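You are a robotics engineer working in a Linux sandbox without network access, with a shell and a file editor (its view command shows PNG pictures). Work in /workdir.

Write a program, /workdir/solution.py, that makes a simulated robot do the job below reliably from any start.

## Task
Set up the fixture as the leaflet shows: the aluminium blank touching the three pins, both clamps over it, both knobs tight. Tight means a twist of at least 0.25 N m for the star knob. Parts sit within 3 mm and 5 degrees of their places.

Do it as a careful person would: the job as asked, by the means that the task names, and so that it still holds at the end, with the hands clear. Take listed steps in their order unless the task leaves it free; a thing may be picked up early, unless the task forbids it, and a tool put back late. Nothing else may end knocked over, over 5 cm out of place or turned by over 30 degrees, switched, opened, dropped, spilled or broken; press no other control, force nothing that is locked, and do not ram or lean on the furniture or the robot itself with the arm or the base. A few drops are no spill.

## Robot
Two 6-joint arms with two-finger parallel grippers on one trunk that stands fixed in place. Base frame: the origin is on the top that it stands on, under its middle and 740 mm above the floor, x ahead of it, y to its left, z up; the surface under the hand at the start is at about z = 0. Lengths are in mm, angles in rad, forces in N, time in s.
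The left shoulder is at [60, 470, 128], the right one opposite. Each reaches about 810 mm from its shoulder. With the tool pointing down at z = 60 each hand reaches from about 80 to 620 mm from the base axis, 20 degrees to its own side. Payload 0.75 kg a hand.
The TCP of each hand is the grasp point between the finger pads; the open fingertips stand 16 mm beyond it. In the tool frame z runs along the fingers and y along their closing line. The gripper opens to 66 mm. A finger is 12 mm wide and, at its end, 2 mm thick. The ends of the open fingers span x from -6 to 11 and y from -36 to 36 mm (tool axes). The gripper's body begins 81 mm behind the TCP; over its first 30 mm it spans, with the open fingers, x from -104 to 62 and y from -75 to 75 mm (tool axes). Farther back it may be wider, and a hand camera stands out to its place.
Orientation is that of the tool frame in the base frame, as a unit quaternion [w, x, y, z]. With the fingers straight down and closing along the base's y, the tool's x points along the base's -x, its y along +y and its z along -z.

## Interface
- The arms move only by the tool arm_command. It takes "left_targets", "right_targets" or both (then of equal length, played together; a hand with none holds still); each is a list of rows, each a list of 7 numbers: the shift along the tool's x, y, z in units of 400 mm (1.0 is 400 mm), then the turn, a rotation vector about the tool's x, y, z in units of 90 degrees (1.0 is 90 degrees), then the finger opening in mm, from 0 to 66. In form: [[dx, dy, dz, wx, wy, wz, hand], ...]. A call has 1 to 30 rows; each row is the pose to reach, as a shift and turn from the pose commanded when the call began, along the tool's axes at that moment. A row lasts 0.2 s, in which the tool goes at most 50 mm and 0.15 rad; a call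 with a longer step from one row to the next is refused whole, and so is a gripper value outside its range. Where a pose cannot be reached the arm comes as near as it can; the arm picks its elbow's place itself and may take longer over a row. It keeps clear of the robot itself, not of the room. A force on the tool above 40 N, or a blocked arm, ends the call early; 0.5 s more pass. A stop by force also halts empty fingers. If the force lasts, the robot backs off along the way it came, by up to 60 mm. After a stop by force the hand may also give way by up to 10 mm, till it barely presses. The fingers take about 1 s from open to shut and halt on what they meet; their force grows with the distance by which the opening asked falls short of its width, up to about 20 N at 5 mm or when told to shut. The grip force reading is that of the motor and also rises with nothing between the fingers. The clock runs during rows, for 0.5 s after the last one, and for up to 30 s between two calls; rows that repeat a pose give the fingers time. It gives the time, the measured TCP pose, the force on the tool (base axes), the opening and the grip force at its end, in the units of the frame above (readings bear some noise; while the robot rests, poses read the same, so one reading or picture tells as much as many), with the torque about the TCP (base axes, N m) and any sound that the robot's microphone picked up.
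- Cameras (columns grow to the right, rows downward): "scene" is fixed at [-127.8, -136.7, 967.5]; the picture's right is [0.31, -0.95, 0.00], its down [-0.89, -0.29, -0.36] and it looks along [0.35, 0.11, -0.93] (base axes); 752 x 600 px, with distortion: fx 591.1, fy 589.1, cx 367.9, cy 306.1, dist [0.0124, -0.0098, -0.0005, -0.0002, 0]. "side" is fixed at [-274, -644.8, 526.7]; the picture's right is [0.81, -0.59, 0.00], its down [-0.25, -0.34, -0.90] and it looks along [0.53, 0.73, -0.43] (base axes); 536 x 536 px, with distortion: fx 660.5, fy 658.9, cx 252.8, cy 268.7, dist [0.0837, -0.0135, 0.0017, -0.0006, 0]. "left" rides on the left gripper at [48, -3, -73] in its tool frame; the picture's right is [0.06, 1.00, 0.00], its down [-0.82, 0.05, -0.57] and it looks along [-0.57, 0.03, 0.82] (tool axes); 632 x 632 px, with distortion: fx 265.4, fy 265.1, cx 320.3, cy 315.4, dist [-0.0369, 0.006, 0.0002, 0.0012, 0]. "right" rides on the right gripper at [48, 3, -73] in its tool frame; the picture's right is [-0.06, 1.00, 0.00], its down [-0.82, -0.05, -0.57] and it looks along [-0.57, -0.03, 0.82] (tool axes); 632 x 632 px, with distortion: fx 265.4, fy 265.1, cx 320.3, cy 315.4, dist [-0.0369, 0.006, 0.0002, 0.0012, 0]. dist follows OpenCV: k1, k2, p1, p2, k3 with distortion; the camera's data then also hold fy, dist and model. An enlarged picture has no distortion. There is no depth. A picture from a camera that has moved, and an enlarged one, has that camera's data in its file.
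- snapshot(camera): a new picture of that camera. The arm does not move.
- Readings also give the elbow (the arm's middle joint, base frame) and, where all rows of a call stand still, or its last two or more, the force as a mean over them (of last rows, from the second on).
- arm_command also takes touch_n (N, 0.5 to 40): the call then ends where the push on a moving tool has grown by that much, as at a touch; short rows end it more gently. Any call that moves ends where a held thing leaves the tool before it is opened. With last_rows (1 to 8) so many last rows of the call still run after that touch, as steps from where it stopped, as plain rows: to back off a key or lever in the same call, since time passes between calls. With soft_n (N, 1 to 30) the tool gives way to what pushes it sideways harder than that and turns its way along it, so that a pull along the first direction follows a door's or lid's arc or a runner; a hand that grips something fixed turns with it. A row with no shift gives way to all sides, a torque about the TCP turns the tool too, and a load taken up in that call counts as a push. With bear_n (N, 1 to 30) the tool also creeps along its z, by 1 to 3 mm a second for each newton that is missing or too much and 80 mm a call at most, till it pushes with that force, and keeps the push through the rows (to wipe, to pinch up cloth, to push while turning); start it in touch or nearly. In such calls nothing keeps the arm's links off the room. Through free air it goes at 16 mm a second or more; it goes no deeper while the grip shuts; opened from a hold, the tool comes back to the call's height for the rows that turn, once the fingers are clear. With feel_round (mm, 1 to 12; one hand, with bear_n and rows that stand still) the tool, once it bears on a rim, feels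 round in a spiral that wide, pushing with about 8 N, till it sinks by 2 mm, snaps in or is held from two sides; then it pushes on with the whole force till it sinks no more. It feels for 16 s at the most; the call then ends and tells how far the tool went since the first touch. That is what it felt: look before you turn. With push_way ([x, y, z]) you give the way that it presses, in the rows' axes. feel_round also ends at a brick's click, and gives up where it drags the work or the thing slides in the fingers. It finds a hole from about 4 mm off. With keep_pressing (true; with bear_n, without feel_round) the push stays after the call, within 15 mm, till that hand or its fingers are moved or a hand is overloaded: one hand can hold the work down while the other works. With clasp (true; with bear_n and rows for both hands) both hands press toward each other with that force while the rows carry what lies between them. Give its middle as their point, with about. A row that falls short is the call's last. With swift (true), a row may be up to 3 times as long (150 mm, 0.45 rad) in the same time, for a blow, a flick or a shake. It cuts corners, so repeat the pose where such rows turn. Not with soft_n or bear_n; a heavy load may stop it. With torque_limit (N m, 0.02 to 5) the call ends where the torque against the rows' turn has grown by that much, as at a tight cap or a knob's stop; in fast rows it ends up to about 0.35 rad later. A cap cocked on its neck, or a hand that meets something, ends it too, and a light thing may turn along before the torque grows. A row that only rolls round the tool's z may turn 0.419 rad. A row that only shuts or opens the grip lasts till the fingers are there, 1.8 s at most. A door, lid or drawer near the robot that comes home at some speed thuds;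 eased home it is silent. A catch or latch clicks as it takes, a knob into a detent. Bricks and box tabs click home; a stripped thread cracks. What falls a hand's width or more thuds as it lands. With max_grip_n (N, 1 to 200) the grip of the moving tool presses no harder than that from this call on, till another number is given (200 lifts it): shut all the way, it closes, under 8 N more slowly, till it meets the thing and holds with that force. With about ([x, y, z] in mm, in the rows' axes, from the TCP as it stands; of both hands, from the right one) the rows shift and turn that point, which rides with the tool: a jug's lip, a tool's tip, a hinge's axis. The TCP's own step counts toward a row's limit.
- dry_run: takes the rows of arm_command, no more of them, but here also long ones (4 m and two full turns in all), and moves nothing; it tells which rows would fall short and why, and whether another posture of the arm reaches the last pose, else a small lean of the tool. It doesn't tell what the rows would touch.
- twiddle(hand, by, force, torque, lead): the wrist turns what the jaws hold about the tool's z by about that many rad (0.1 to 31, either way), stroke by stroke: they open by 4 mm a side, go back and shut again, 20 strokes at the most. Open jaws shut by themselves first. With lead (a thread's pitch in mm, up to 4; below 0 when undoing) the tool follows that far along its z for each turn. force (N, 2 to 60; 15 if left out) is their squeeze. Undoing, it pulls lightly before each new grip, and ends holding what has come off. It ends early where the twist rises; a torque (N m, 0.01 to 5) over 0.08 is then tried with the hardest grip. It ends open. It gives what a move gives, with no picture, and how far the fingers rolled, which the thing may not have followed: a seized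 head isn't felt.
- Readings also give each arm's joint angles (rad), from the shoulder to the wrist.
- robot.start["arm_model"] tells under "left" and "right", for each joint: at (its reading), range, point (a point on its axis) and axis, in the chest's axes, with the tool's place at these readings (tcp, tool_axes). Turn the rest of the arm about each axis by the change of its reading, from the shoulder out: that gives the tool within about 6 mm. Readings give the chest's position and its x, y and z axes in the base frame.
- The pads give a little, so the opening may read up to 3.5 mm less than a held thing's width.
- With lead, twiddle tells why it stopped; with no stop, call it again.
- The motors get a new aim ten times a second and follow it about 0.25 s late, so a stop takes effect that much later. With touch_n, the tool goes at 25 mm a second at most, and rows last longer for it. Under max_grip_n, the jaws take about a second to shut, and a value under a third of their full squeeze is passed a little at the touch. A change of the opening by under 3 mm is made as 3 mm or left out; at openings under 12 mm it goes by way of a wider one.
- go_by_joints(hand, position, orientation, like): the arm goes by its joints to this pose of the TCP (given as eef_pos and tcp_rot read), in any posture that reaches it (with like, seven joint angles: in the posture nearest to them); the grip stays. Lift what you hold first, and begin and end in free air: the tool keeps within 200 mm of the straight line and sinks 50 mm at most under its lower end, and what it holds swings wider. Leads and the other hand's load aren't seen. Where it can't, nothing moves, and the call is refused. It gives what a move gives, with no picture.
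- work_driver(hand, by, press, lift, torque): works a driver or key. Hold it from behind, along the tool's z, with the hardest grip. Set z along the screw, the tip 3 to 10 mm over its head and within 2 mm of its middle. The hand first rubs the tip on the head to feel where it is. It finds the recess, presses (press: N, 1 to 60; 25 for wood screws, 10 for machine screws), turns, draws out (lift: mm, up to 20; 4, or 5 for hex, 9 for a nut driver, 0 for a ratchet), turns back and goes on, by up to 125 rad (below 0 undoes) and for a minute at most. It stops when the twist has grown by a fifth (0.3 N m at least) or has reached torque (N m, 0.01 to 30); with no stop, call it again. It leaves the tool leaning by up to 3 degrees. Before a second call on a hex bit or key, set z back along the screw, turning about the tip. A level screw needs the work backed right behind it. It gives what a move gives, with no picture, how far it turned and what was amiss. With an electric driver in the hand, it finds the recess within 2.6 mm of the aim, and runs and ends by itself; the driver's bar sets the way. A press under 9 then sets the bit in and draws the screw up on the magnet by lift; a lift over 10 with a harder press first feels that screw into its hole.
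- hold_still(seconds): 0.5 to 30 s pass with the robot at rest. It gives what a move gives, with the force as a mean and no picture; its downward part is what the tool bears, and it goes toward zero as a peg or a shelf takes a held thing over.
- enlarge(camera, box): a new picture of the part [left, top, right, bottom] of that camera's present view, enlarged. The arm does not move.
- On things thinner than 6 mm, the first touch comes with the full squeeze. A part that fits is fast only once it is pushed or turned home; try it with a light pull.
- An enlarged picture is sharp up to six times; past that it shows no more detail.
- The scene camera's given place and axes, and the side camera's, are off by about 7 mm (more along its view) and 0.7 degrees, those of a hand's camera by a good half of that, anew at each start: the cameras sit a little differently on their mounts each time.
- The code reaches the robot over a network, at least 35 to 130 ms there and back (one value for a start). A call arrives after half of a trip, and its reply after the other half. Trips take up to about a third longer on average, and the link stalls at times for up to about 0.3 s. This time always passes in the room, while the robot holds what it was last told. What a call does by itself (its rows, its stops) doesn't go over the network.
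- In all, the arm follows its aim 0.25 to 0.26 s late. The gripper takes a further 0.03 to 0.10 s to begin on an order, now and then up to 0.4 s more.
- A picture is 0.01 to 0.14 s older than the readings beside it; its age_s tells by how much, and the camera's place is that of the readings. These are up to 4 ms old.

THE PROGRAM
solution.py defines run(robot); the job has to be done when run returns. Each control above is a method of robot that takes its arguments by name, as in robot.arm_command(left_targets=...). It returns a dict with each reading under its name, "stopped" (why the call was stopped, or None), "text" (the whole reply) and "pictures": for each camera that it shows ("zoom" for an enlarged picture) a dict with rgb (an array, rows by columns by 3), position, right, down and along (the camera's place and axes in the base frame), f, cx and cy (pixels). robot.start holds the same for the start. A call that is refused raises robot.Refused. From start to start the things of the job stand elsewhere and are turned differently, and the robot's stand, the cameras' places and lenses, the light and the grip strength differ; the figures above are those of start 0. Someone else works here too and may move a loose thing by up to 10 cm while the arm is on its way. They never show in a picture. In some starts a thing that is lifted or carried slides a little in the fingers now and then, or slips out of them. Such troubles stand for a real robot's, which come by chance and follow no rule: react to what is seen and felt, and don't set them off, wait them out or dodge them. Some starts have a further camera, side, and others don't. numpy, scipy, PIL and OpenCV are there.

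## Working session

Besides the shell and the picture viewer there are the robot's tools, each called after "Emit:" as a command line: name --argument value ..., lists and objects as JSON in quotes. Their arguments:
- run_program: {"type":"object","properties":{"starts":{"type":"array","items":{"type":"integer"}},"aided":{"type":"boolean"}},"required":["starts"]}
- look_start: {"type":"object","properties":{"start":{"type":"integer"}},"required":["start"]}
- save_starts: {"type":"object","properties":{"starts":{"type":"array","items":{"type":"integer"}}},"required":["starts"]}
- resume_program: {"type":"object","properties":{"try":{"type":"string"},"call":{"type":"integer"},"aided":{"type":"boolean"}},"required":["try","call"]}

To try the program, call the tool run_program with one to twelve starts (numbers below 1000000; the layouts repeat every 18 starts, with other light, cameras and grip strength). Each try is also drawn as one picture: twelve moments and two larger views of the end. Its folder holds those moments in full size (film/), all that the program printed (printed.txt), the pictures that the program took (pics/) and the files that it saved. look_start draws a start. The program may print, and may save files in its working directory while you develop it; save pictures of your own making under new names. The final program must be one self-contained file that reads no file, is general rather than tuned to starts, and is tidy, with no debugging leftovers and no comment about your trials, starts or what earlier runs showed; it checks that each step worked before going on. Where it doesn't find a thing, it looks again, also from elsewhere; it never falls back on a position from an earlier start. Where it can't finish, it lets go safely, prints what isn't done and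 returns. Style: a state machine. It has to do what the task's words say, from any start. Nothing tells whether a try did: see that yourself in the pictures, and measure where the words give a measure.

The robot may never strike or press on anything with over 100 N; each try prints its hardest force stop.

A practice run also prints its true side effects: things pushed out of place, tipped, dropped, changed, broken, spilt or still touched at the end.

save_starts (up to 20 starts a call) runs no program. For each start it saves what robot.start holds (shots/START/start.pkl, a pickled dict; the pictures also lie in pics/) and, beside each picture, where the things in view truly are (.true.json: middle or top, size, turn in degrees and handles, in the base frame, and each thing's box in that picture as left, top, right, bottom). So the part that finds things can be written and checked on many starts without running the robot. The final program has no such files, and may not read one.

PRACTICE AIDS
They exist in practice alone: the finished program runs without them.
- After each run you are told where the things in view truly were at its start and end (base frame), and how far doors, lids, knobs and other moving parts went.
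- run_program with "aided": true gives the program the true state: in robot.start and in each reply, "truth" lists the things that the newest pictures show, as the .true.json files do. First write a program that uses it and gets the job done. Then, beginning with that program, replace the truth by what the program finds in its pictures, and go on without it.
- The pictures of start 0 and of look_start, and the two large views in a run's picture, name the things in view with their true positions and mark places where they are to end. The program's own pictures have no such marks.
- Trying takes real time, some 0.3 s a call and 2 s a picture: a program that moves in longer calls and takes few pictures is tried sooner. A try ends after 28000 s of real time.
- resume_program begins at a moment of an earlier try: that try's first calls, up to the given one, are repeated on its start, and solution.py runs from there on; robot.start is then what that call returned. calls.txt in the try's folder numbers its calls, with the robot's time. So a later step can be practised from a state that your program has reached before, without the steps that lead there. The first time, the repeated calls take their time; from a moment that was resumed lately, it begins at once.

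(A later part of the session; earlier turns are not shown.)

```bash
cd /workdir && cat src/00_head.py src/10_geometry.py src/20_things.py
```

```text
"""Sets up the fixture: pins in A2, A4 and B1, the blank against them, a clamp and a knob on each stud.

Everything is found with the hand cameras, by fitting models of the things to their edges. The plate
also serves to calibrate the arms. `Job`, at the end of the file, is the state machine.
"""
import enum
import functools
import itertools
import math

import cv2
import numpy as np
from scipy.spatial.transform import Rotation
# ---------------------------------------------------------------- geometry
# Poses are 4 x 4 matrices; lengths are in mm, angles in rad.

X, Y, Z = np.eye(3)
DEG = math.pi / 180


def turn(vector):
    """The rotation matrix of a rotation vector."""
    return cv2.Rodrigues(np.asarray(vector, float))[0]


def turn_vector(matrix):
    return Rotation.from_matrix(matrix).as_rotvec()


def pose(place=(0, 0, 0), rotation=np.eye(3)):
    result = np.eye(4)
    result[:3, :3], result[:3, 3] = rotation, place
    return result


def level(x, y, z, yaw):
    return pose((x, y, z), turn(Z * yaw))


def inverse(T):
    return pose(-T[:3, :3].T @ T[:3, 3], T[:3, :3].T)


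def carry(T, points):
    return np.asarray(points, float) @ T[:3, :3].T + T[:3, 3]


def moved(T, step):
    """T shifted by step[:3] and turned about its own origin by step[3:], both in the outer axes."""
    return pose(T[:3, 3] + step[:3], turn(step[3:]) @ T[:3, :3])


def shifted(T, shift):
    return pose(T[:3, 3] + shift, T[:3, :3])


def up(T, height):
    return shifted(T, Z * height)


def down(yaw):
    """The rotation of a tool that points straight down. At yaw 0 its camera is on the robot's side."""
    return turn(Z * yaw) @ np.diag([-1.0, 1, -1])


def spins(count):
    return [level(0, 0, 0, k * 2 * math.pi / count) for k in range(count)]


def step_between(A, B):
    """The step with moved(A, step) == B."""
    return np.r_[B[:3, 3] - A[:3, 3], turn_vector(B[:3, :3] @ A[:3, :3].T)]


def yaw_of(T):
    return math.atan2(T[1, 0] - T[0, 1], T[0, 0] + T[1, 1])


def wrap(angle, period=2 * math.pi):
    return (angle + period / 2) % period - period / 2


def length(vector):
    return np.linalg.norm(vector, axis=-1)


def unit(vector):
    return vector / (length(vector)[..., None] + 1e-12)


def angle_between(a, b):
    return math.acos(np.clip(unit(a) @ unit(b), -1, 1))


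def angle_about(axis, a, b):
    """The turn about the axis that takes direction a towards direction b."""
    return math.atan2(axis @ np.cross(a, b), a @ b - (a @ axis) * (b @ axis))


def swing(a, b):
    """The least rotation that takes direction a to direction b."""
    return turn(unit(np.cross(a, b)) * angle_between(a, b))


def spread(xy, z, tilt, yaw):
    """Standard deviations of a pose, from mm and degrees."""
    return np.array([xy, xy, z, tilt * DEG, tilt * DEG, yaw * DEG])


def ring(radius, z, count=24):
    angles = np.arange(count) * 2 * math.pi / count
    return np.c_[radius * np.cos(angles), radius * np.sin(angles), np.full(count, float(z))]


def oblong(x0, x1, y0, y1, z):
    return np.array([[x0, y0, z], [x1, y0, z], [x1, y1, z], [x0, y1, z]], float)


def box(x0, x1, y0, y1, z0, z1):
    return [oblong(x0, x1, y0, y1, z) for z in (z0, z1)]


def rod(*steps):
    return [ring(radius, z) for radius, z in steps]


class Solid:
    """A body made of stacks of counter-clockwise outlines, each stack from the bottom up."""

    def __init__(self, *stacks):
        corners, self.faces, self.pieces = [], [], [np.concatenate(stack) for stack in stacks]
        for stack in stacks:
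            count = len(stack[0])
            ids = len(corners) + np.arange(len(stack) * count).reshape(-1, count)
            corners += list(np.concatenate(stack))
            self.faces += [ids[0, ::-1], ids[-1]]
            self.faces += [np.array([low[k - 1], low[k], high[k], high[k - 1]])
                           for low, high in zip(ids, ids[1:]) for k in range(count)]
        self.corners = np.array(corners)
        polygons = [self.corners[face] for face in self.faces]
        self.middles = np.array([p.mean(0) for p in polygons])
        self.normals = unit(np.array([np.cross(p, np.roll(p, -1, 0)).sum(0) for p in polygons]))
        owner = {(a, b): k for k, face in enumerate(self.faces) for a, b in zip(face, np.roll(face, -1))}
        self.edges = np.array([(a, b, k, owner[b, a]) for (a, b), k in owner.items()])

    def frame(self, spacing):
        """Points along all the edges, one for each cube of that size."""
        points = along_edges(*self.corners[self.edges[:, :2].T], spacing / 2)[0]
        return points[np.unique(np.round(points / spacing), axis=0, return_index=True)[1]]

    def facing(self, eye):
        return ((eye - self.middles) * self.normals).sum(1) > 0

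    def contour(self, eye, spacing):
        """Points on the edges between faces seen and unseen from the eye, and their tangents."""
        seen = self.facing(eye)
        edges = self.edges[seen[self.edges[:, 2]] & ~seen[self.edges[:, 3]]]
        return along_edges(self.corners[edges[:, 0]], self.corners[edges[:, 1]], spacing)

    def paint(self, mask, pixels, eye):
        """Fills the body's silhouette into the mask, given the pixels of its corners."""
        fixed = np.round(np.clip(pixels, -1e4, 1e4) * 16).astype(np.int32)
        for k in np.nonzero(self.facing(eye))[0]:
            cv2.fillPoly(mask, [fixed[self.faces[k]]], 1, shift=4)
        return mask


def along_edges(starts, ends, spacing):
    counts = np.maximum(1, np.round(length(ends - starts) / spacing)).astype(int)
    which = np.repeat(np.arange(len(counts)), counts)
    share = (np.arange(counts.sum()) - (np.cumsum(counts) - counts)[which] + 0.5) / counts[which]
    run = (ends - starts)[which]
    return starts[which] + share[:, None] * run, unit(run)


def along_loop(loop, spacing):
    return along_edges(loop, np.roll(loop, -1, 0), spacing)
# ---------------------------------------------------------------- the things of the job
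# The plate's frame lies in the middle of its top face: x runs from column 1 to 6, y from row D to A.

PLATE_HALF = np.array([102.0, 73.0])
PLATE_HEIGHT = 16.0
STUD_HEIGHT = 48.0
SHANK = 13.0
BLANK_HALF = np.array([54.0, 26.0, 10.0])
CLAMP_HEIGHT = 32.0
KNOB_HEIGHT = 22.0
THREAD_START = 39.0                                 # a knob slides down its stud to this height
THREAD_LEAD = 1.25
OPEN = 66.0
PINCH = np.array([4.0, 0, 10])                      # the point of the tool that is laid on a part

LIGHT = np.array([0.33, 0.34, 0.33])                # weights of red, green and blue
DARK = np.array([0.0, -0.3, -0.7])
WARM = np.array([1.0, 0, -1])
GREEN = np.array([-1.0, 2, -1])


def hole(name):
    return np.array([30.0 * int(name[1]) - 105, 45 - 30.0 * "ABCD".index(name[0]), 0])


PIN_HOLES = ("A2", "A4", "B1")
STUDS = {"D3": 90 * DEG, "B6": 180 * DEG}           # with the way that the clamp's nose points
HOLES = np.array([hole(row + column) for row in "ABCD" for column in "123456" if row + column not in STUDS])
LABELS = np.array([hole("A" + column) + 19.5 * Y for column in "123456"]
                  + [hole(row + "1") - 18 * X for row in "ABCD"])
BLANK_SEAT = pose((hole("B1")[0] + 8 + BLANK_HALF[0], hole("A2")[1] - 8 - BLANK_HALF[1], BLANK_HALF[2]))


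class Grip:
    """A way to hold a part. `held` is the part's pose in the tool frame."""

    def __init__(self, held, width, seats):
        self.held, self.width, self.seats = held, width, seats
        self.opening, self.release = min(OPEN, width + 22), width + 9

    def fits(self, width):
        """Whether fingers that read this width can be holding the part so."""
        return self.width - 4.5 < width < self.width + 3.5


def grips(point, across, width, seating=-1, pinch=PINCH):
    """The grips across one direction of a part, all round it. Those within `seating` degrees can seat it."""
    result = []
    for y, lean in itertools.product((across, -across), range(-165, 181, 15)):
        z = turn(across * lean * DEG) @ (Y if across[2] else -Z)
        rotation = np.array([np.cross(y, z), y, z]).T
        result.append(Grip(inverse(pose(point - rotation @ pinch, rotation)), width, abs(lean) <= seating))
    return result


class Kind:
    """A kind of thing.

    shown: the piece that stands out in a picture; shade: tells its pixels from their tones;
    colour: the weights that make its edge; rims: the mouths of its holes;
    symmetry: how many turns about z leave it the same; rests: for each way in which it can lie,
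    what is up then, and how often it has to be turned over from there.
    """

    def __init__(self, stacks, shown, colour, shade=None, rims=(), symmetry=1, rests=(), holds=()):
        self.body, self.shown, self.colour, self.shade = Solid(*stacks), Solid(*shown), np.array(colour), shade
        self.rims, self.spins, self.grips = [loop[::-1] for loop in rims], spins(symmetry), holds
        self.middle = (self.shown.corners.min(0) + self.shown.corners.max(0)) / 2
        self.radius = length(self.body.corners - self.middle).max()
        self.rests, self.turnovers = {}, {}
        for rest, (top, self.turnovers[rest]) in dict(rests).items():
            rotation = swing(np.array(top, float), Z) if top[2] > -1 else turn(Y * math.pi)
            lowest = (self.body.corners @ rotation[2]).min()
            self.rests[rest] = pose([*-(rotation @ self.middle)[:2], -lowest], rotation)


def star(inset, z):
    angles = np.arange(48) * math.pi / 24
    radii = 16.6 + 2.4 * np.cos(6 * angles) - inset
    return np.c_[radii * np.cos(angles), radii * np.sin(angles), np.full(48, float(z))]


def strap(inset, z):
    side = np.array([[-24 + inset, 12 - inset], [32, 12 - inset], [46 - inset, 7 - 0.7 * inset]])
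    return np.c_[np.r_[side * [1, -1], side[::-1]], np.full(6, float(z))]


def slab(z):
    corners = [[1, 1], [-1, 1], [-1, -1], [1, -1]] * (PLATE_HALF - 6)
    arcs = ring(6, z, 12)
    return np.concatenate([arcs[np.arange(3 * k, 3 * k + 4) % 12] + [*c, 0] for k, c in enumerate(corners)])


def is_gold(light, warm, green):
    return (warm > 0.3) & (green > 0.28 * warm + 0.03 - 0.5 * np.clip(light - 0.3, 0, 0.2))


def is_silver(light, warm, green):
    return (light > -0.15) & (warm > 0.13) & (warm < 0.5) & (abs(green) < 0.15)


def is_red(light, warm, green):
    return (green < -0.35) & (warm > 0.45)


def is_black(light, warm, green):
    return ((1.5 * warm - light > 0.72) | (warm > 0.17)) & (light < -0.05) & (warm < 0.5) & (abs(green) < 0.17)


def is_table(light, warm, green):
    return (warm < 0.14) & (abs(green) < 0.14) & (1.5 * warm - light < 0.8)


PIN_HEAD = rod((8, SHANK), (8, 35.5), (6.5, 37))
PIN = Kind([rod((4, 0), (5, 1), (5, SHANK)), PIN_HEAD], [PIN_HEAD], (0.6, 0.4, -1), is_gold, symmetry=12,
           rests={"upright": (Z, 0), "side": (X, 1)}, holds=grips(27 * Z, Y, 16, seating=15))

BLANK = Kind([box(-54, 54, -26, 26, -10, 10)], [box(-54, 54, -26, 26, 9.7, 9.8)], (1, 0, 0), is_silver, symmetry=2,
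             rests={"upright": (Z, 0)}, holds=grips(5 * Z, Y, 52, seating=15))

CLAMP_PARTS = [box(-24, -14, -12, 12, 0, 20),
               [strap(0.6, 20), strap(0, 20.6), strap(0, 31.4), strap(0.6, CLAMP_HEIGHT)]]
CLAMP = Kind(CLAMP_PARTS, CLAMP_PARTS, (1, -0.6, -0.4), is_red,
             rests={"upright": ((-20, 0, 59.4), 0), "level": (Z, 0.3), "heel": (X, 1),
                    "left": (Y, 2), "right": (-Y, 2), "back": (-Z, 2)},
             holds=grips(np.array([8, 0, 28]), Y, 24, seating=15) + grips(np.array([14, 0, 26]), Z, 12))

KNOB_STAR = [star(1, 10), star(0, 11), star(0, 21), star(1, KNOB_HEIGHT)]
KNOB = Kind([rod((10, 0), (10, 10)), KNOB_STAR], [KNOB_STAR], DARK, is_black,
            rims=[ring(4.5, 21), ring(4.5, 1)[::-1]], symmetry=6,
            rests={"upright": (Z, 0), "side": (Y, 1), "back": (-Z, 2)},
            holds=grips(17 * Z, Y, 33, seating=0, pinch=10 * Z) + grips(16 * Z, X, 38))
SCREWING = next(grip for grip in KNOB.grips if grip.seats)

PLATE_SLAB = [slab(-PLATE_HEIGHT), slab(-0.8), slab(0) * [*(1 - 0.8 / PLATE_HALF), 1]]
PLATE = Kind([PLATE_SLAB], [PLATE_SLAB], DARK, rims=[ring(5.2, -0.6, 16) + place for place in HOLES])
STUD_RODS = Solid(*[[loop + hole(name) for loop in rod((4, 0), (4, STUD_HEIGHT))] for name in STUDS])


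class Step:
    """A step of the leaflet. The seats are the part's poses on the plate that do equally well.

    The part's tip meets its mate `entry` mm over the seat. The part sits well if none of its probes
    lies more than `slack` mm aside.
    """

    def __init__(self, name, kind, seat, variants, entry, tip, probes, slack):
        self.name, self.kind, self.entry, self.slack = name, kind, entry, slack
        self.seats = [seat @ spin for spin in spins(variants)]
        self.tip, self.probes = np.array(tip, float), np.array(probes, float)

    def sits_well(self, seat, T, slack=None):
        misses = carry(T, self.probes) - carry(seat, self.probes)
        return length(misses[:, :2]).max() < (slack or self.slack) and abs(misses[:, 2].mean()) < 3


STEPS = (
    [Step("pin in " + name, PIN, pose(hole(name) - SHANK * Z), 18, SHANK, (0, 0, 0), [25 * Z], 2.2)
     for name in PIN_HOLES]
    + [Step("blank against the pins", BLANK, BLANK_SEAT, 2, 24, (0, 0, -10), BLANK.shown.corners, 1.1)]
    + [Step("clamp on " + name, CLAMP, level(*hole(name), yaw), 1, STUD_HEIGHT - 20, 20 * Z, CLAMP.shown.corners, 2.3)
       for name, yaw in STUDS.items()]
    + [Step("knob tight on " + name, KNOB, pose(hole(name) + THREAD_START * Z), 12, STUD_HEIGHT - THREAD_START,
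            (0, 0, 0), [16 * Z], 2.5) for name in STUDS])

# A finger from its root to its tip, in the tool frame: z, least and most x, and how far its inner
# and its outer face stand out from the opening.
FINGER = np.array([[-70, -20, 20, 8.0, 26.0], [-52, -25, 26, 7.0, 25.5], [-45, -26, 29.5, 6.4, 25.5],
                   [-36, -21, 27, 5.5, 24.5], [-29, -18.2, 18.2, 4.8, 21.9], [16, -0.4, 9.4, -0.1, 1.3]])
# The rail, the camera, the bracket opposite to it, and the wrist.
GRIPPER = Solid(box(-40, 40, -75, 75, -111, -81), box(36, 62, -16, 16, -90, -62),
                box(-104, -35, -30, 30, -150, -81), box(-40, 40, -40, 40, -240, -111))


def fingers(opening):
    half = opening / 2
    return Solid([oblong(x0, x1, half + inner, half + outer, z) for z, x0, x1, inner, outer in FINGER],
                 [oblong(x0, x1, -half - outer, -half - inner, z) for z, x0, x1, inner, outer in FINGER])
```

```bash
cd /workdir && cat src/30_view.py src/40_arm.py
```

```text
# ---------------------------------------------------------------- pictures

class View:
    """A picture and its camera. `hidden` marks the pixels that known things cover."""

    def __init__(self, picture, camera=None):
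        self.picture, self.rgb = picture, np.asarray(picture["rgb"], np.float32)
        self.focal = np.array([picture["f"], picture.get("fy", picture["f"])])
        self.centre = np.array([picture["cx"], picture["cy"]])
        self.dist = np.array(picture.get("dist", np.zeros(5)), float)
        self.matrix = np.array([[self.focal[0], 0, self.centre[0]], [0, self.focal[1], self.centre[1]], [0, 0, 1]])
        self.camera = stated_camera(picture) if camera is None else camera
        self.hidden = np.zeros(self.rgb.shape[:2], np.uint8)

    def project(self, points):
        local = carry(inverse(self.camera), points)
        x, y = np.moveaxis(local[..., :2] / np.maximum(local[..., 2:], 1), -1, 0)
        k1, k2, p1, p2, k3 = self.dist
        r = np.minimum(x * x + y * y, 3.0)
        gain = 1 + r * (k1 + r * (k2 + r * k3))
        bent = [x * gain + 2 * p1 * x * y + p2 * (r + 2 * x * x), y * gain + p1 * (r + 2 * y * y) + 2 * p2 * x * y]
        return np.stack(bent, -1) * self.focal + self.centre

    def ground(self, pixel, z):
        """Where the pixel's ray comes down to height z; far off if it never does."""
        flat = cv2.undistortPoints(np.array([[pixel]], float), self.matrix, self.dist).ravel()
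        ray = self.camera[:3, :3] @ [*flat, 1]
        return self.camera[:3, 3] + ray * (self.camera[2, 3] - z) / max(-ray[2], 0.01)

    def eye(self, T):
        """The camera's place in the frame T."""
        return carry(inverse(T), self.camera[:3, 3])

    def scale(self, point):
        """Pixels to the mm at that point."""
        return self.focal[0] / max(carry(inverse(self.camera), point)[2], 20)

    def silhouette(self, solid, T):
        return solid.paint(np.zeros_like(self.hidden), self.project(carry(T, solid.corners)), self.eye(T))

    def hide(self, solid, T, margin=0.8):
        size = 2 * math.ceil(margin * self.scale(T[:3, 3])) + 1
        self.hidden |= cv2.dilate(self.silhouette(solid, T), np.ones((size, size), np.uint8))

    def tones(self):
        """How much lighter, warmer and greener than the blue table each pixel is, as logarithms."""
        shades = np.log(cv2.GaussianBlur(self.rgb, (0, 0), 0.6) + 6) @ np.float32([LIGHT, WARM, GREEN]).T
        sample = shades[::4, ::4].reshape(-1, 3)
        sample = sample[sample[:, 0] > min(math.log(60), np.percentile(sample[:, 0], 70))]
        table = np.median(sample[sample[:, 1] <= np.percentile(sample[:, 1], 20)], 0)
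        for _ in range(3):
            misses = np.abs((sample - table) / (0.5, 0.1, 0.08)).max(1)
            table = np.median(sample[misses <= max(1, misses.min())], 0)
        return np.moveaxis(shades - table, -1, 0)

    def colours(self, pixels):
        """The colours at an array of pixels of shape (rows, columns, 2); NaN where nothing is seen."""
        pixels = np.clip(pixels, -1e4, 1e4).astype(np.float32)
        rgb = cv2.remap(self.rgb, pixels, None, cv2.INTER_LINEAR, borderMode=cv2.BORDER_REPLICATE)
        rgb[cv2.remap(self.hidden, pixels, None, cv2.INTER_NEAREST, borderValue=1) > 0] = np.nan
        return rgb

    def chart(self, centre, half, z):
        """The picture as seen from straight above on the plane at height z, a pixel to the mm."""
        x, y = np.meshgrid(centre[0] + np.arange(-half, half + 1.0), centre[1] + np.arange(-half, half + 1.0))
        return self.colours(self.project(np.stack([x, y, np.full_like(x, z)], -1)))


def stated_camera(picture):
    axes = np.array([picture["right"], picture["down"], picture["along"]]).T
    return pose(picture["position"], Rotation.from_matrix(axes).as_matrix())


class Sighting:
    """Where a thing was seen, the share of its edges that showed there, and the pose's weight matrix."""

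    def __init__(self, T, score, weight, count):
        self.pose, self.score, self.weight, self.count = T, score, weight, count


def outline(view, kind, T):
    """The part's edges that the view should show: points, tangents and colour weights."""
    eye, spacing = view.eye(T), max(1.0, 3 / view.scale(T[:3, 3]))
    points, tangents = kind.shown.contour(eye, spacing)
    pixels, normals = edge_pixels(view, T, points, tangents)
    beyond = (pixels + 2.5 * normals).astype(np.float32)[None]
    outer = cv2.remap(view.silhouette(kind.shown, T), beyond, None, cv2.INTER_NEAREST)[0] == 0
    pieces = [(points[outer], tangents[outer], kind.colour)]
    pieces += [(*along_loop(loop, spacing), LIGHT) for loop in kind.rims
               if unit(eye - loop.mean(0)) @ unit(np.cross(loop[1] - loop[0], loop[0] - loop[-1])) > 0.5]
    return [np.concatenate(column) for column in zip(*[(p, t, np.tile(c, (len(p), 1))) for p, t, c in pieces])]


def edge_pixels(view, T, points, tangents):
    """The pixels of edge points, and the edges' outward normals in the picture."""
    pixels = view.project(carry(T, points))
    along = unit(view.project(carry(T, points + 0.05 * tangents)) - pixels)
    return pixels, along[:, ::-1] * [-1, 1]


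def seek_edges(view, pixels, normals, colours, reach):
    """How far along its normal each edge lies from where it was expected, and how strong it is."""
    step = max(0.5, reach / 8)
    count = math.ceil(reach / step) + 1
    offsets = np.arange(-count - 2, count + 3) * step
    lines = pixels[:, None] + normals[:, None] * offsets[:, None]
    aside = normals[:, None, ::-1] * [-1, 1]
    profile = sum((view.colours(lines + k * aside) * colours[:, None]).sum(-1) for k in (-1, 0, 1)) / 3
    seen = np.isfinite(profile[:, count:count + 5]).all(1)
    drop = np.nan_to_num(profile[:, :-4] + profile[:, 1:-3] - profile[:, 3:-1] - profile[:, 4:]) / 2
    offsets = offsets[2:-2]
    inner = drop[:, 1:-1]
    peaks = inner * (inner >= drop[:, :-2]) * (inner >= drop[:, 2:])
    best = np.argmax(peaks * np.exp(-0.7 * (offsets[1:-1] / reach) ** 2), 1)
    rows = np.arange(len(best))
    before, peak, after = drop[rows, best], drop[rows, best + 1], drop[rows, best + 2]
    shift = 0.5 * (before - after) / np.minimum(before - 2 * peak + after, -1e-6)
    return offsets[best + 1] + step * np.clip(shift, -1, 1), peaks[rows, best] * seen, seen


def fit(view, kind, start, sigma, reaches=(3, 1.5, 0.8, 0.5), pivot=(0, 0, 0), edges=outline):
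    """Moves the thing's model onto its edges. Its pose about the pivot is expected within sigma of start."""
    T, score, stiffness, count, pivot = start, 0.0, np.zeros((6, 6)), 0, pose(pivot)
    pull = np.diag(1 / np.asarray(sigma) ** 2)
    for reach in reaches:
        points, tangents, colours = edges(view, kind, T)
        if len(points) < 12:
            return Sighting(T, 0.0, stiffness, 0)
        scale = view.scale(T[:3, 3])
        reach = max(1.5, reach * scale)
        pixels, normals = edge_pixels(view, T, points, tangents)
        offsets, strengths, seen = seek_edges(view, pixels, normals, colours, reach)
        count = int(seen.sum())
        if count < 12:
            return Sighting(T, 0.0, stiffness, count)
        places = carry(T, points)
        slope = np.stack([((view.project(places + 0.01 * axis) - pixels) * normals).sum(1) / 0.01
                          for axis in (X, Y, Z)], 1)
        jacobian = np.c_[slope, np.cross(places - (T @ pivot)[:3, 3], slope)]
        trust = np.clip((strengths - 2.5) / 8, 0, 1) / (0.6 + 0.2 * scale) ** 2
        home, step = step_between(T @ pivot, start @ pivot), np.zeros(6)
        for width in (1.0, 0.7, 0.5, 0.35, 0.3):
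            misses = offsets - jacobian @ step
            weights = trust / (1 + (misses / (width * reach)) ** 2) ** 2
            stiffness = jacobian.T @ (jacobian * weights[:, None])
            step = np.linalg.solve(stiffness + pull, jacobian.T @ (weights * offsets) + pull @ home)
        T = moved(T @ pivot, step) @ inverse(pivot)
        near = np.abs(offsets - jacobian @ step) < max(0.8, 0.4 * scale)
        score = float((near & (strengths > 4)).sum() / count)
    return Sighting(T, score, stiffness, count)
# ---------------------------------------------------------------- the arms

JOINTS = [0, 1, 3, 4, 5, 6]                         # the readings that belong to a real joint
PLAY = np.array([3.3, 2.8, 2.0, 1.5, 0.8, 3.0]) / 1000      # most of what friction keeps an unloaded joint back
STILL = np.array([0.7, 0.5, 0.7, 2.0, 1.0, 4.0]) / 1000     # smaller turns are left out
SAG = 3.8e-5                                        # how far a joint gives, for each mm of its lever to the wrist
FAST, CAREFUL, SLOW = 40.0, 12.0, 2.5               # paces, in mm a row


class Trouble(Exception):
    """Something did not go as planned."""


class Stopped(Trouble):
    """A move was cut short."""


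class Chain:
    """The kinematics of an arm. `offsets` are the calibrated errors of its joint readings."""

    def __init__(self, start, side):
        model = start["arm_model"][side]
        chest = pose(start["chest position"], np.array(start["chest axes"]).T)
        self.zero, self.limits = np.array(model["at"])[JOINTS], np.array(model["range"])[JOINTS]
        self.points = carry(chest, np.array(model["point"])[JOINTS])
        self.axes = unit(np.array(model["axis"])[JOINTS] @ chest[:3, :3].T)
        self.home = chest @ pose(model["tcp"], Rotation.from_matrix(np.array(model["tool_axes"]).T).as_matrix())
        self.shoulder, elbow, self.wrist = self.points[[1, 2, 4]]
        self.upper, self.fore = elbow - self.shoulder, self.wrist - elbow
        self.offsets = np.zeros(6)

    def links(self, q):
        """How each link has moved from where the model has it."""
        frames = [np.eye(4)]
        for point, axis, angle in zip(self.points, self.axes, q + self.offsets - self.zero):
            rotation = turn(axis * angle)
            frames.append(frames[-1] @ pose(point - rotation @ point, rotation))
        return frames[1:]

    def forward(self, q):
        return self.links(q)[-1] @ self.home

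    def twists(self, q, point):
        """The step that each joint's turn gives to a pose at that point, as columns."""
        links = self.links(q)
        axes = np.array([T[:3, :3] @ axis for T, axis in zip(links, self.axes)])
        points = np.array([carry(T, p) for T, p in zip(links, self.points)])
        return np.c_[np.cross(axes, point - points), axes].T

    def backward(self, T):
        """The joint angles for a tool pose, elbow up, and the mm of reach that are to spare."""
        change = T @ inverse(self.home)
        out = carry(change, self.wrist) - self.shoulder
        upper, fore, axes = length(self.upper), length(self.fore), self.axes
        bend = math.acos(np.clip((out @ out - upper ** 2 - fore ** 2) / (2 * upper * fore), -1, 0.999))
        angles = np.zeros(6)
        angles[0] = angle_about(axes[0], self.upper + self.fore, out)
        angles[2] = bend - angle_about(axes[2], self.upper, self.fore)
        base, elbow = turn(axes[0] * angles[0]), turn(axes[2] * angles[2])
        angles[1] = angle_about(axes[1], self.upper + elbow @ self.fore, base.T @ out)
        rest = (base @ turn(axes[1] * angles[1]) @ elbow).T @ change[:3, :3]
        angles[4] = angle_between(axes[3], rest @ axes[5]) - angle_between(axes[3], axes[5])
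        pitch = turn(axes[4] * angles[4])
        angles[3] = angle_about(axes[3], pitch @ axes[5], rest @ axes[5])
        angles[5] = angle_about(axes[5], axes[4], (turn(axes[3] * angles[3]) @ pitch).T @ rest @ axes[4])
        return wrap(angles + self.zero - self.offsets), upper + fore - length(out)

    def room(self, q):
        """The least angle that any joint is from its stop."""
        return min((q - self.limits[:, 0]).min(), (self.limits[:, 1] - q).min())

    def outward(self, T):
        """The level way from the shoulder to the wrist, with the tool at T."""
        return (carry(T @ inverse(self.home), self.wrist) - self.shoulder) * [1, 1, 0]

    def path(self, q, goals, pace):
        """Joint angles that take the TCP along straight lines from where q has it through the goals."""
        path = [q]
        for goal in goals:
            q = path[-1]
            start, end = self.forward(q), self.backward(goal)[0]
            shift = goal[:3, 3] - start[:3, 3]
            count = math.ceil(max(length(shift) / pace, np.abs(end - q).max() / min(0.11, pace / 50), 1))
            for share in np.arange(1, count + 1) / count:
                between = q + share * (end - q)
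                step = self.backward(pose(start[:3, 3] + share * shift, self.forward(between)[:3, :3]))[0]
                path.append(between + wrap(step - between))
        return path[1:]


class Arm:
    """An arm with its gripper and camera. `slack` is the side of its play at which each joint stands."""

    def __init__(self, robot, side):
        self.robot, self.side, self.chain = robot, side, Chain(robot.start, side)
        self.slack, self.opening, self.strain = np.zeros(6), OPEN, 0.0
        self.read(robot.start)
        self.mount = inverse(self.tool) @ stated_camera(robot.start["pictures"][side])
        self.sign = np.sign(self.chain.shoulder[1])
        self.parking = pose(self.chain.shoulder * [1, 1, 0] + [220, 0, 280], down(0))

    def read(self, reply):
        w, x, y, z = reply[self.side + "_tcp_rot"]
        read = pose(reply[self.side + "_eef_pos"], Rotation.from_quat([x, y, z, w]).as_matrix())
        self.q = self.chain.backward(read)[0] + self.chain.offsets
        self.width, self.force = reply[self.side + "_grip_width"], np.array(reply[self.side + "_force"])
        self.twist = reply[self.side + "_moment"][2]

    @property
    def tool(self):
        return self.chain.forward(self.q)

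    def go(self, *goals, pace=FAST):
        """Moves along straight lines through the goals."""
        self.follow(self.chain.path(self.q, goals, pace))

    def aim(self, goal, tip):
        """The goal for a tip that rides with the tool, with a turn too small to matter left out."""
        if length(step_between(self.tool, goal)[3:]) > 0.7 * DEG:
            return goal
        return shifted(self.tool, carry(goal, tip) - carry(self.tool, tip))

    def settle(self, goal, tip=PINCH, within=0.5):
        """Creeps up on the goal until the tip is there, to a finer measure sideways than in height."""
        for slack in within * np.array([1, 1, 1, 1.2, 1.4, 1.6, 1.8, 2.0]):
            miss = step_between(self.tool, self.aim(goal, tip))
            if length(miss[:2]) < slack and abs(miss[2]) < 2.5 * slack and length(miss[3:]) < 2 * slack * DEG:
                break
            self.go(self.aim(goal, tip), pace=CAREFUL)

    def press(self, goal, tip=PINCH, lag=6.0):
        """Lowers the tip to the goal in short steps, till it is there or bears on something.

        The arm gives like a spring, so it bears the harder the more it lags. Returns the height that is left.
        """
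        def left():
            return (carry(self.tool, tip) - carry(goal, tip))[2]

        self.strain, free = 0.0, math.inf
        for _ in range(40):
            before = left()
            if before < 0.5 or self.strain > lag + 4 or (self.strain >= lag and self.force[2] - free > 0.8 * lag):
                break
            step = min(4.0, max(before, 1.5), max(lag + 1 - self.strain, 1.5))
            self.go(self.aim(up(goal, before - step), tip), pace=SLOW)
            self.strain, free = max(0.0, self.strain + step - 1.25 * (before - left())), min(free, self.force[2], 3)
        return left()

    def ease(self):
        """Takes back most of the lag that `press` has left, without moving."""
        if self.strain > 2:
            self.send([self.q] + [self.chain.backward(up(self.tool, self.strain - 1))[0]] * 2)
        self.strain = 0.0

    def roll(self, angle, pace=0.4, **options):
        """Turns the last joint alone."""
        way = math.copysign(1, angle)
        angle += (way - self.slack[5]) * PLAY[5]
        self.slack[5] = way
        shares = np.linspace(0, 1, math.ceil(abs(angle) / pace) + 1)
        self.send([self.q + np.eye(6)[5] * angle * share for share in [*shares, 1]], **options)

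    def follow(self, path):
        """Runs through joint angles, with each command ahead of its joint by the sag and the play."""
        way = np.where(np.abs(np.array(path) - self.q).max(0) > STILL, self.slack, 0)
        reached, commands = self.q, [self.command(self.q, self.slack)]
        for q in path:
            moving = np.abs(q - reached) > STILL
            way, reached = np.where(moving, np.sign(q - reached), way), np.where(moving, q, reached)
            command = self.command(reached, way)
            step = step_between(self.chain.forward(commands[-1]), self.chain.forward(command))
            count = math.ceil(max(length(step[:3]) / 47, length(step[3:]) / 0.14, 1))
            commands += list(np.linspace(commands[-1], command, count + 1)[1:])
        commands += [commands[-1]] * 2
        self.slack = way
        for first in range(0, len(commands) - 1, 30):
            self.send(commands[first:first + 31])

    def command(self, q, slack):
        sag = SAG * self.chain.twists(q, carry(self.chain.links(q)[3], self.chain.wrist))[2]
        return q + sag + slack * (PLAY + 0.28 * np.abs(sag))

    def rows(self, commands):
        """The rows that lead from the first of these joint angles through the others."""
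        poses = [self.chain.forward(q - self.chain.offsets) for q in commands]
        steps = [inverse(poses[0]) @ T for T in poses[1:]]
        return {self.side + "_targets": [
            np.r_[T[:3, 3] / 400, turn_vector(T[:3, :3]) / (90 * DEG), self.opening].tolist() for T in steps]}

    def send(self, commands, **options):
        reply = self.robot.arm_command(**self.rows(commands), **options)
        self.read(reply)
        if reply["stopped"]:
            self.slack, self.strain = np.zeros(6), 0.0
            raise Stopped(reply["stopped"])

    def reaches(self, goal):
        """Whether the robot itself agrees that the tool can come down to the goal."""
        over, there = (self.chain.backward(T)[0] for T in (up(goal, 30), goal))
        return "fall short" not in self.robot.dry_run(**self.rows([*np.linspace(self.q, over, 7), there]))["text"]

    def grip(self, opening):
        self.opening = float(opening)
        self.send([self.q] * 4)


class Shot:
    """A hand camera's picture with the readings it was taken at, so that it follows later calibration."""

    def __init__(self, arm):
        self.arm, self.q, self.width = arm, arm.q, arm.width
        self.picture = arm.robot.snapshot(camera=arm.side)["pictures"][arm.side]

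    @property
    def tool(self):
        return self.arm.chain.forward(self.q)

    def view(self, covers=(), margin=0.8):
        """The view, with the fingers and the given solids hidden."""
        view = View(self.picture, self.tool @ self.arm.mount)
        for solid, T in [(fingers(self.width), self.tool), *covers]:
            view.hide(solid, T, margin)
        return view
```

```bash
cd /workdir && cat src/70_job.py
```

```text
# ---------------------------------------------------------------- the state machine

SURVEYS = ([(300, 170, 280), (430, 250, 280), (150, 250, 280)],
           [(370, 350, 240), (390, 90, 240), (270, 90, 240), (170, 150, 240), (230, 320, 240)])
PLAIN = 0.72                                        # the score of a part that is seen well from close by
TIGHT = 0.36                                        # N m, with a margin over what is asked
MOST_TROUBLES, MOST_GRASPS, MOST_SURVEYS = 14, 18, 4        # for each step


class State(enum.Enum):
    SURVEY = "look the table over"
    CALIBRATE = "calibrate the arms on the plate"
    NEXT = "turn to the next step"
    LOCATE = "take a close look at a part"
    GRASP = "pick the part up"
    RELAY = "put it down where it is easier to take"
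    SEAT = "put it in its place"
    VERIFY = "see whether it sits well"
    TIGHTEN = "screw the knob down"
    RECOVER = "get back to a safe state"
    CHECK = "look the whole fixture over"
    GIVE_UP = "let go"
    DONE = "done"


class Job:
    """Each state is a method of its name that returns the next state, or raises Trouble."""

    def __init__(self, robot):
        self.robot, self.arms = robot, [Arm(robot, side) for side in ("left", "right")]
        self.rig, self.terrain = Rig(self.arms), Terrain(self.arms)
        self.planner = Planner(self.arms, self.rig, self.terrain)
        self.arm, self.step, self.calibrated = self.arms[0], None, []
        self.done = {}                              # the finished steps, with their parts' poses on the plate
        self.shots, self.hints = [], {}             # the last survey, and where it suggests parts of each kind
        self.find = self.plan = None                # the part to take, and how
        self.held = None                            # its pose in the tool frame, while it is held
        self.left_at = None                         # its pose on the plate, once it has been let go there
        self.tight, self.shunned, self.trouble = False, [], None
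        self.troubles = self.grasps = self.surveys = 0

    def run(self):
        state = State.SURVEY
        while state is not State.DONE:
            try:
                state = getattr(self, state.name.lower())()
            except (Trouble, self.robot.Refused) as trouble:
                self.trouble, self.troubles = trouble, self.troubles + 1
                state = (State.DONE if state is State.GIVE_UP
                         else State.RECOVER if self.troubles <= MOST_TROUBLES else State.GIVE_UP)
        for step in STEPS:
            if step not in self.done:
                print(f"Not done: {step.name}" + (f" ({self.trouble})" if step is self.step else ""))

    # ------------------------------------------------------------ states

    def survey(self):
        if self.surveys == MOST_SURVEYS:
            self.trouble = Trouble("the plate or the part was not found")
            return State.GIVE_UP
        stops, self.surveys = SURVEYS[self.surveys % 2], self.surveys + 1
        self.shots, self.hints = [], {}
        for arm in sorted(self.arms, key=lambda arm: arm is not self.arm):
            self.arm = arm
            arm.grip(OPEN)
            for stop in [pose((x, arm.sign * y, z), down(0)) for x, y, z in stops] + [arm.parking]:
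                self.travel(stop) if self.calibrated else arm.go(stop)
                self.shots.append(Shot(arm))
                if arm not in self.calibrated:
                    self.rig.see_fingers(arm, self.shots[-1].picture)
                self.sight_plate(self.shots[-1])
        if self.rig.plate is None:
            return State.SURVEY
        self.map_survey()
        return State.CALIBRATE

    def calibrate(self):
        for arm in self.arms[::-1]:
            if arm not in self.calibrated:
                self.use(arm)
                sightings = [self.sight_plate(self.look_at(self.rig.plate[:3, 3], distance, roll))
                             for distance, roll in ((140, 0), (100, 1.4), (100, -1.4))]
                if sum(sighting is not None for sighting in sightings) < 2:
                    return State.SURVEY
                self.calibrated.append(arm)
                self.map_survey()
        return State.NEXT

    def next(self):
        step = next((step for step in STEPS if step not in self.done), None)
        if step is not self.step:
            self.step, self.left_at, self.tight, self.shunned = step, None, False, []
            self.troubles = self.grasps = self.surveys = 0
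        return State.CHECK if step is None else State.LOCATE

    def locate(self):
        kind, hints = self.step.kind, self.hints_of(self.step.kind)
        if not hints:
            return State.SURVEY
        place = hints.pop(0)
        self.use(min(self.arms, key=lambda arm: stretch(arm, place[:2]) + (arm is not self.arm)))
        self.arm.grip(OPEN)
        shot = self.look_at(place, 115, np.clip(self.arm.q[5], -1.5, 1.5))
        finds = self.loose_parts(shot, kind, place, 170)
        plain = [find for find in finds if find.score > PLAIN]
        if not plain:
            hints[:0] = [find.place for find in finds[:1] if find.score > 0.45 and length(find.place - place) > 30]
            return State.LOCATE
        self.find = min(plain, key=lambda find: length(find.place - place))
        hints[:] = [hint for hint in hints if length(hint - self.find.place) > 40]
        self.terrain.see(shot.view(), self.fixture() + [(kind.body, self.find.pose)], self.find.place)
        return State.GRASP

    def grasp(self):
        kind, self.grasps = self.step.kind, self.grasps + 1
        if self.grasps > MOST_GRASPS:
            return State.GIVE_UP
        self.terrain.build(self.fixture())
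        self.plan = plan = self.planner.grasp(self.step, self.find, self.shunned)
        if plan is None:
            raise Trouble("there is no way to take the part to its place")
        self.use(plan.arm)
        arm, grip = plan.arm, plan.grip
        arm.grip(grip.opening)
        for _ in range(3):
            self.travel(self.hover(plan.goal, carry(plan.part, kind.body.corners)))
            finds = self.loose_parts(Shot(arm), kind, self.find.place, 45)
            if not finds or finds[0].score < PLAIN - 0.1:
                raise Trouble("the part is not where it was")
            self.find, before = finds[0], plan.goal
            plan.follow(self.find, self.planner.floor(self.find.place))
            change = step_between(before, plan.goal)
            if length(change[3:]) > 15 * DEG or length(change[:3]) > 25 or abs(change[2]) > 8:
                return State.GRASP
            if length(change[:2]) < 4:
                break
        self.shunned.append(plan)
        above = up(plan.goal, (arm.tool - plan.goal)[2, 3])
        arm.settle(above, within=1.2)
        if arm.press(up(plan.goal, 1), lag=5) > 3:
            raise Trouble("the fingers came down on something")
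        arm.settle(plan.goal, within=0.9)
        arm.grip(0)
        if not grip.fits(arm.width):
            raise Trouble("the fingers did not close on the part")
        self.held = inverse(arm.tool) @ plan.part
        arm.go(up(arm.tool, 40), pace=CAREFUL)
        self.sight_load(Shot(arm))
        self.shunned.remove(plan)
        self.find = None
        return State.SEAT if plan.direct else State.RELAY

    def relay(self):
        arm, plan, kind = self.arm, self.plan, self.step.kind
        for _ in range(4):
            place = self.planner.put_down(arm, self.step, plan.grip, self.held, plan.stances, plan.receiver)
            if place is None:
                raise Trouble("there is no room to put the part down")
            self.travel(up(place @ inverse(self.held), 45))
            shot = Shot(arm)
            self.sight_load(shot)
            middle = carry(place, kind.middle)
            self.terrain.see(shot.view([(kind.body, shot.tool @ self.held)], 3), self.fixture(), middle)
            self.terrain.build(self.fixture())
            goal = place @ inverse(self.held)
            if (self.terrain.space[cells(middle)] > kind.radius
                    and self.planner.effort(arm, over_floor(goal, 0), plan.grip.release) < math.inf):
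                break
        arm.settle(up(goal, 10), within=0.8)
        arm.press(up(goal, -8), lag=4)
        self.let_go()
        self.hints_of(kind).insert(0, middle)
        return State.LOCATE

    def seat(self):
        arm, step = self.arm, self.step
        seats = self.planner.seats(arm, step, self.plan.grip, self.held)
        seat = next((seat for _, seat in seats[:4] if arm.reaches(self.rig.plate @ seat @ inverse(self.held))), None)
        if seat is None:
            return State.RELAY
        near = shifted(seat, [3, -3, 0]) if step.kind is BLANK else seat
        over_studs = STUD_HEIGHT + 12 - carry(seat, step.kind.body.corners)[:, 2].min()
        self.travel(up(self.rig.plate @ near @ inverse(self.held), max(over_studs, step.entry + 14)))
        goal, tip = self.sight_seat(near)
        if length((goal - arm.tool)[:2, 3]) > 12:
            return State.SEAT
        arm.settle(up(goal, step.entry + 8), tip, 1.0)
        for aside in (0, 0, X, -X, Y, -Y):
            goal, tip = self.sight_seat(near)
            goal = shifted(goal, aside)
            arm.settle(up(goal, step.entry + 3), tip)
            if arm.press(up(goal, step.entry - 5), tip) < 2:
                break
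            arm.ease()
            arm.go(up(arm.tool, 7), pace=SLOW)
        else:
            raise Trouble("the part does not go into its place")
        arm.press(up(goal, 0.5 if step.kind is BLANK else -3), tip)
        if step.kind is BLANK:
            self.slide_home(shifted(goal, self.rig.plate[:3, :3] @ (seat - near)[:3, 3]))
        self.left_at = seat
        self.let_go()
        return State.VERIFY

    def verify(self):
        step, seat = self.step, self.left_at
        seen = self.sight_seated(Shot(self.arm), step, seat)
        if seen is None:
            seen = self.sight_seated(self.look_at(carry(self.rig.plate, seat[:3, 3]), 100, 0), step, seat)
        if seen is not None and step.sits_well(seat, seen):
            if step.kind is KNOB and not self.tight:
                self.left_at = seat @ level(0, 0, 0, yaw_of(inverse(seat) @ seen))
                return State.TIGHTEN
            self.done[step] = seat
            self.terrain.build(self.fixture())
            return State.NEXT
        self.left_at, self.tight = None, False
        self.hints_of(step.kind).insert(0, carry(self.rig.plate, seat[:3, 3]))
        if seen is None:
            raise Trouble("the part is not in its place")
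        self.find = Find(step.kind, "upright", self.rig.plate @ seen, PROPPED, 1.0)
        return State.GRASP

    def tighten(self):
        arm, sixth = self.arm, math.pi / 3
        low, high = self.planner.free_rolls(arm, self.screwing_pose(self.rig.plate))
        arm.grip(SCREWING.opening)
        friction, turned, stiff = 0.1, 0.0, False
        while not self.tight:
            if turned > 65:
                raise Trouble("the knob turns without getting tight")
            back = math.floor((arm.q[5] - low) / sixth) if not stiff else int(arm.q[5] > high - 0.9)
            self.take_knob(-back * sixth)
            start = arm.q[5]
            if stiff:
                self.tight = self.wrench(friction, high)
                turned += 5
            else:
                try:
                    arm.roll(high - start, torque_limit=0.3)
                    friction = float(np.clip(arm.twist, 0.08, 0.2))
                except Stopped:
                    stiff = True
                turned += arm.q[5] - start
            drop = min((arm.q[5] - start) / (2 * math.pi) * THREAD_LEAD, self.left_at[2, 3] - CLAMP_HEIGHT)
            self.left_at = self.left_at @ level(0, 0, -drop, start - arm.q[5])
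            arm.grip(SCREWING.opening)
        self.left_at[2, 3] = CLAMP_HEIGHT
        arm.go(up(arm.tool, 45), pace=CAREFUL)
        return State.VERIFY

    def recover(self):
        arm = self.arm
        if self.held is not None and self.plan.grip.fits(arm.width):
            arm.go(up(arm.tool, 30), pace=CAREFUL)
            return State.RELAY
        if self.held is not None or self.find is not None:
            place = arm.tool[:3, 3] * [1, 1, 0] if self.held is not None else self.find.place
            self.hints_of(self.step.kind).insert(0, place)
        self.held = self.find = None
        arm.grip(min(max(arm.width + 12, arm.opening), OPEN))
        arm.go(self.planner.raised(arm, arm.tool, 100), pace=CAREFUL)
        if len(self.calibrated) < len(self.arms):
            return State.SURVEY
        return State.NEXT if self.left_at is None else State.VERIFY

    def check(self):
        doubts = list(STEPS)
        for roll in (0, 1.5, -1.5):
            shot = self.look_at(self.rig.plate[:3, 3], 120, roll)
            doubts = [step for step in doubts if (seen := self.sight_seated(shot, step, self.done[step])) is None
                      or not step.sits_well(self.done[step], seen, 3.0)]
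            if not doubts:
                break
        for step in doubts:
            print(f"In doubt: {step.name}")
        self.travel(self.arm.parking)
        return State.DONE

    def give_up(self):
        arm = self.arm
        if self.held is not None:
            arm.press(up(arm.tool, -arm.tool[2, 3]), lag=4)
            self.let_go()
        arm.grip(OPEN)
        self.travel(arm.parking)
        return State.DONE

    # ------------------------------------------------------------ moves

    def use(self, arm):
        """Makes this the working arm, and parks the other."""
        if arm is not self.arm:
            self.travel(self.arm.parking)
            self.arm = arm

    def travel(self, goal):
        arm, loaded = self.arm, self.held is not None
        load = carry(self.held, self.step.kind.body.frame(6)) if loaded else np.zeros((0, 3))
        for _ in range(3):
            miss = step_between(arm.tool, goal)
            if length(miss[:3]) < 6 and length(miss[3:]) < 3 * DEG:
                return
            arm.go(*self.planner.route(arm, goal, load), pace=25.0 if loaded else FAST)
        if length((goal - arm.tool)[:3, 3]) > 20:
            raise Trouble("the arm does not get there")

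    def hover(self, goal, corners):
        """The goal, raised till the fingertips clear the part with these corners and any clutter."""
        tips = carry(goal, fingers(0).corners)[:, 2].min()
        return up(goal, max(corners[:, 2].max(), CLUTTER_HEIGHT) + 13 - tips)

    def let_go(self):
        arm, self.held = self.arm, None
        arm.ease()
        arm.grip(self.plan.grip.release)
        arm.go(up(arm.tool, 50), pace=CAREFUL)

    def slide_home(self, home):
        """Slides the blank against the two pins and then against the third, and leans on them lightly."""
        self.arm.ease()
        for x, y in ((3, 0), (0, 1), (-2, 2), (-2, 2), (-2, 2), (-1, 1)):
            self.arm.go(shifted(home, self.rig.plate[:3, :3] @ [x, y, 0.5]), pace=SLOW)

    def screwing_pose(self, plate):
        """The tool's pose on the knob, with the roll that is nearest to its present one."""
        poses = [plate @ self.left_at @ spin @ inverse(SCREWING.held) for spin in KNOB.spins]
        return min(poses, key=lambda T: abs(self.arm.chain.backward(T)[0][5] - self.arm.q[5]))

    def take_knob(self, roll):
        """Rolls the open hand by that much, centres it on the knob and shuts it."""
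        arm = self.arm
        if roll:
            arm.roll(roll)
        plate = self.sight_plate(Shot(arm), [(KNOB.body, self.rig.plate @ self.left_at)])
        goal = self.screwing_pose(self.rig.plate if plate is None else plate)
        if (arm.tool - goal)[2, 3] > 10:
            arm.settle(up(goal, 20), within=1.2)
        arm.settle(goal, within=0.9)
        arm.grip(0)
        if not SCREWING.fits(arm.width):
            raise Trouble("the fingers did not close on the knob")

    def wrench(self, friction, limit):
        """Turns the knob on in short steps, till it is tight or pries the fingers apart. Tells if it is tight."""
        arm, width, most = self.arm, self.arm.width, 0.0
        while arm.q[5] < limit and most < TIGHT and arm.width < width + 1.2:
            arm.roll(0.07)
            most = max(most, arm.twist - friction)
        return most > 0.8 * TIGHT

    # ------------------------------------------------------------ looks

    def fixture(self, plate=None, without=None):
        """The solids of the plate and of what is on it."""
        plate = self.rig.plate if plate is None else plate
        return [(PLATE.body, plate), (STUD_RODS, plate)] + [
            (step.kind.body, plate @ seat) for step, seat in self.done.items() if step is not without]

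    def map_survey(self):
        self.terrain.clutter[:] = True
        for shot in self.shots:
            self.terrain.see(shot.view(), self.fixture())
        self.terrain.build(self.fixture())

    def look_at(self, place, distance, roll):
        goal = self.planner.viewpoint(self.arm, place, distance, roll)
        if goal is None:
            raise Trouble("there is nowhere to look from")
        self.travel(goal)
        return Shot(self.arm)

    def loose_parts(self, shot, kind, near=None, within=math.inf):
        """The parts of that kind in the shot, other than those in place and those in the leaflets' pictures."""
        view = shot.view(self.fixture()[0 if kind is KNOB else 2:], 2.0)
        finds = find_parts(view, kind, self.planner.floor, near, within)
        return [find for find in finds if self.terrain.firm[0][cells(find.place)] < 70]

    def hints_of(self, kind):
        """The places that are still to be tried for such a part, the likeliest first."""
        if kind not in self.hints:
            self.hints[kind] = []
            finds = [find for shot in self.shots for find in self.loose_parts(shot, kind)]
            for find in sorted(finds, key=lambda find: -find.score):
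                if find.score > 0.4 and all(length(find.place - hint) > 35 for hint in self.hints[kind]):
                    self.hints[kind].append(find.place)
        return self.hints[kind]

    def sight_plate(self, shot, covers=()):
        """Where the shot, which has to be the newest, shows the plate; None if it does not."""
        def fitted(guess):
            view = shot.view([*covers, *self.fixture(guess)[1:]])
            return fit(view, PLATE, guess, spread(5, 5, 2, 2), (5, 3, 1.5, 0.8, 0.5))

        sightings = [fitted(self.rig.plate)] if shot.arm in self.calibrated else []
        if not sightings or sightings[0].score < 0.7:
            guess = find_plate(shot.view(covers))
            sightings += [] if guess is None else [fitted(guess)]
        seen = max(sightings, key=lambda sighting: sighting.score, default=None)
        if seen is None or seen.score < 0.6 or seen.count < 80:
            return None
        from_tool = inverse(shot.tool) @ seen.pose
        self.rig.see_plate(shot.arm, seen)
        return shot.tool @ from_tool

    def sight_load(self, shot):
        """Finds how the part lies in the fingers, where it may have slid."""
        kind, view = self.step.kind, shot.view()
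        if not self.plan.grip.fits(shot.width):
            raise Trouble("the part has slipped out")
        view.camera = shot.arm.mount
        pivot, sigma = carry(inverse(self.held), PINCH), np.r_[4, 1, 3, np.array([1.5, 8, 1.5]) * DEG]
        seen = fit(view, kind, self.held, sigma, pivot=pivot)
        if seen.score < 0.65:
            starts = [pose(PINCH + [x, 0, z], turn(Y * lean * DEG)) @ pose(-PINCH) @ self.held
                      for x, z, lean in itertools.product((-5, 0, 5), (0, 5), (-20, 0, 20))]
            other = max((fit(view, kind, T, sigma, pivot=pivot) for T in starts), key=lambda other: other.score)
            seen = other if other.score > seen.score + 0.1 else seen
        if seen.score < 0.35:
            raise Trouble("the part is not seen in the fingers")
        self.held = seen.pose

    def sight_seat(self, seat):
        """The tool pose that takes the held part to the seat, and the part's tip in the tool frame."""
        shot = Shot(self.arm)
        self.sight_load(shot)
        plate = self.sight_plate(shot, [(self.step.kind.body, shot.tool @ self.held)])
        goal = (self.rig.plate if plate is None else plate) @ seat @ inverse(self.held)
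        return goal, carry(self.held, self.step.tip)

    def sight_seated(self, shot, step, seat):
        """The pose on the plate of the part that should be at the seat; None if it is not seen there."""
        kind = step.kind
        plate = self.sight_plate(shot, [(kind.body, self.rig.plate @ seat)])
        plate = self.rig.plate if plate is None else plate
        higher = [(solid, T) for solid, T in self.fixture(plate, step)[2:]
                  if carry(T, solid.corners)[:, 2].max() > carry(plate @ seat, kind.body.corners)[:, 2].max() + 2]
        view = shot.view(higher)
        sigma = spread(0.5, 5, 1, 8) if kind is KNOB else spread(3, 3, 2, 4)
        seen = fit(view, kind, plate @ seat, sigma, (5, 3, 1.5, 0.8, 0.5), pivot=kind.middle)
        return inverse(plate) @ seen.pose if coloured_share(view, kind, seen.pose) > 0.65 and seen.score > 0.3 else None


def run(robot):
    Job(robot).run()
```

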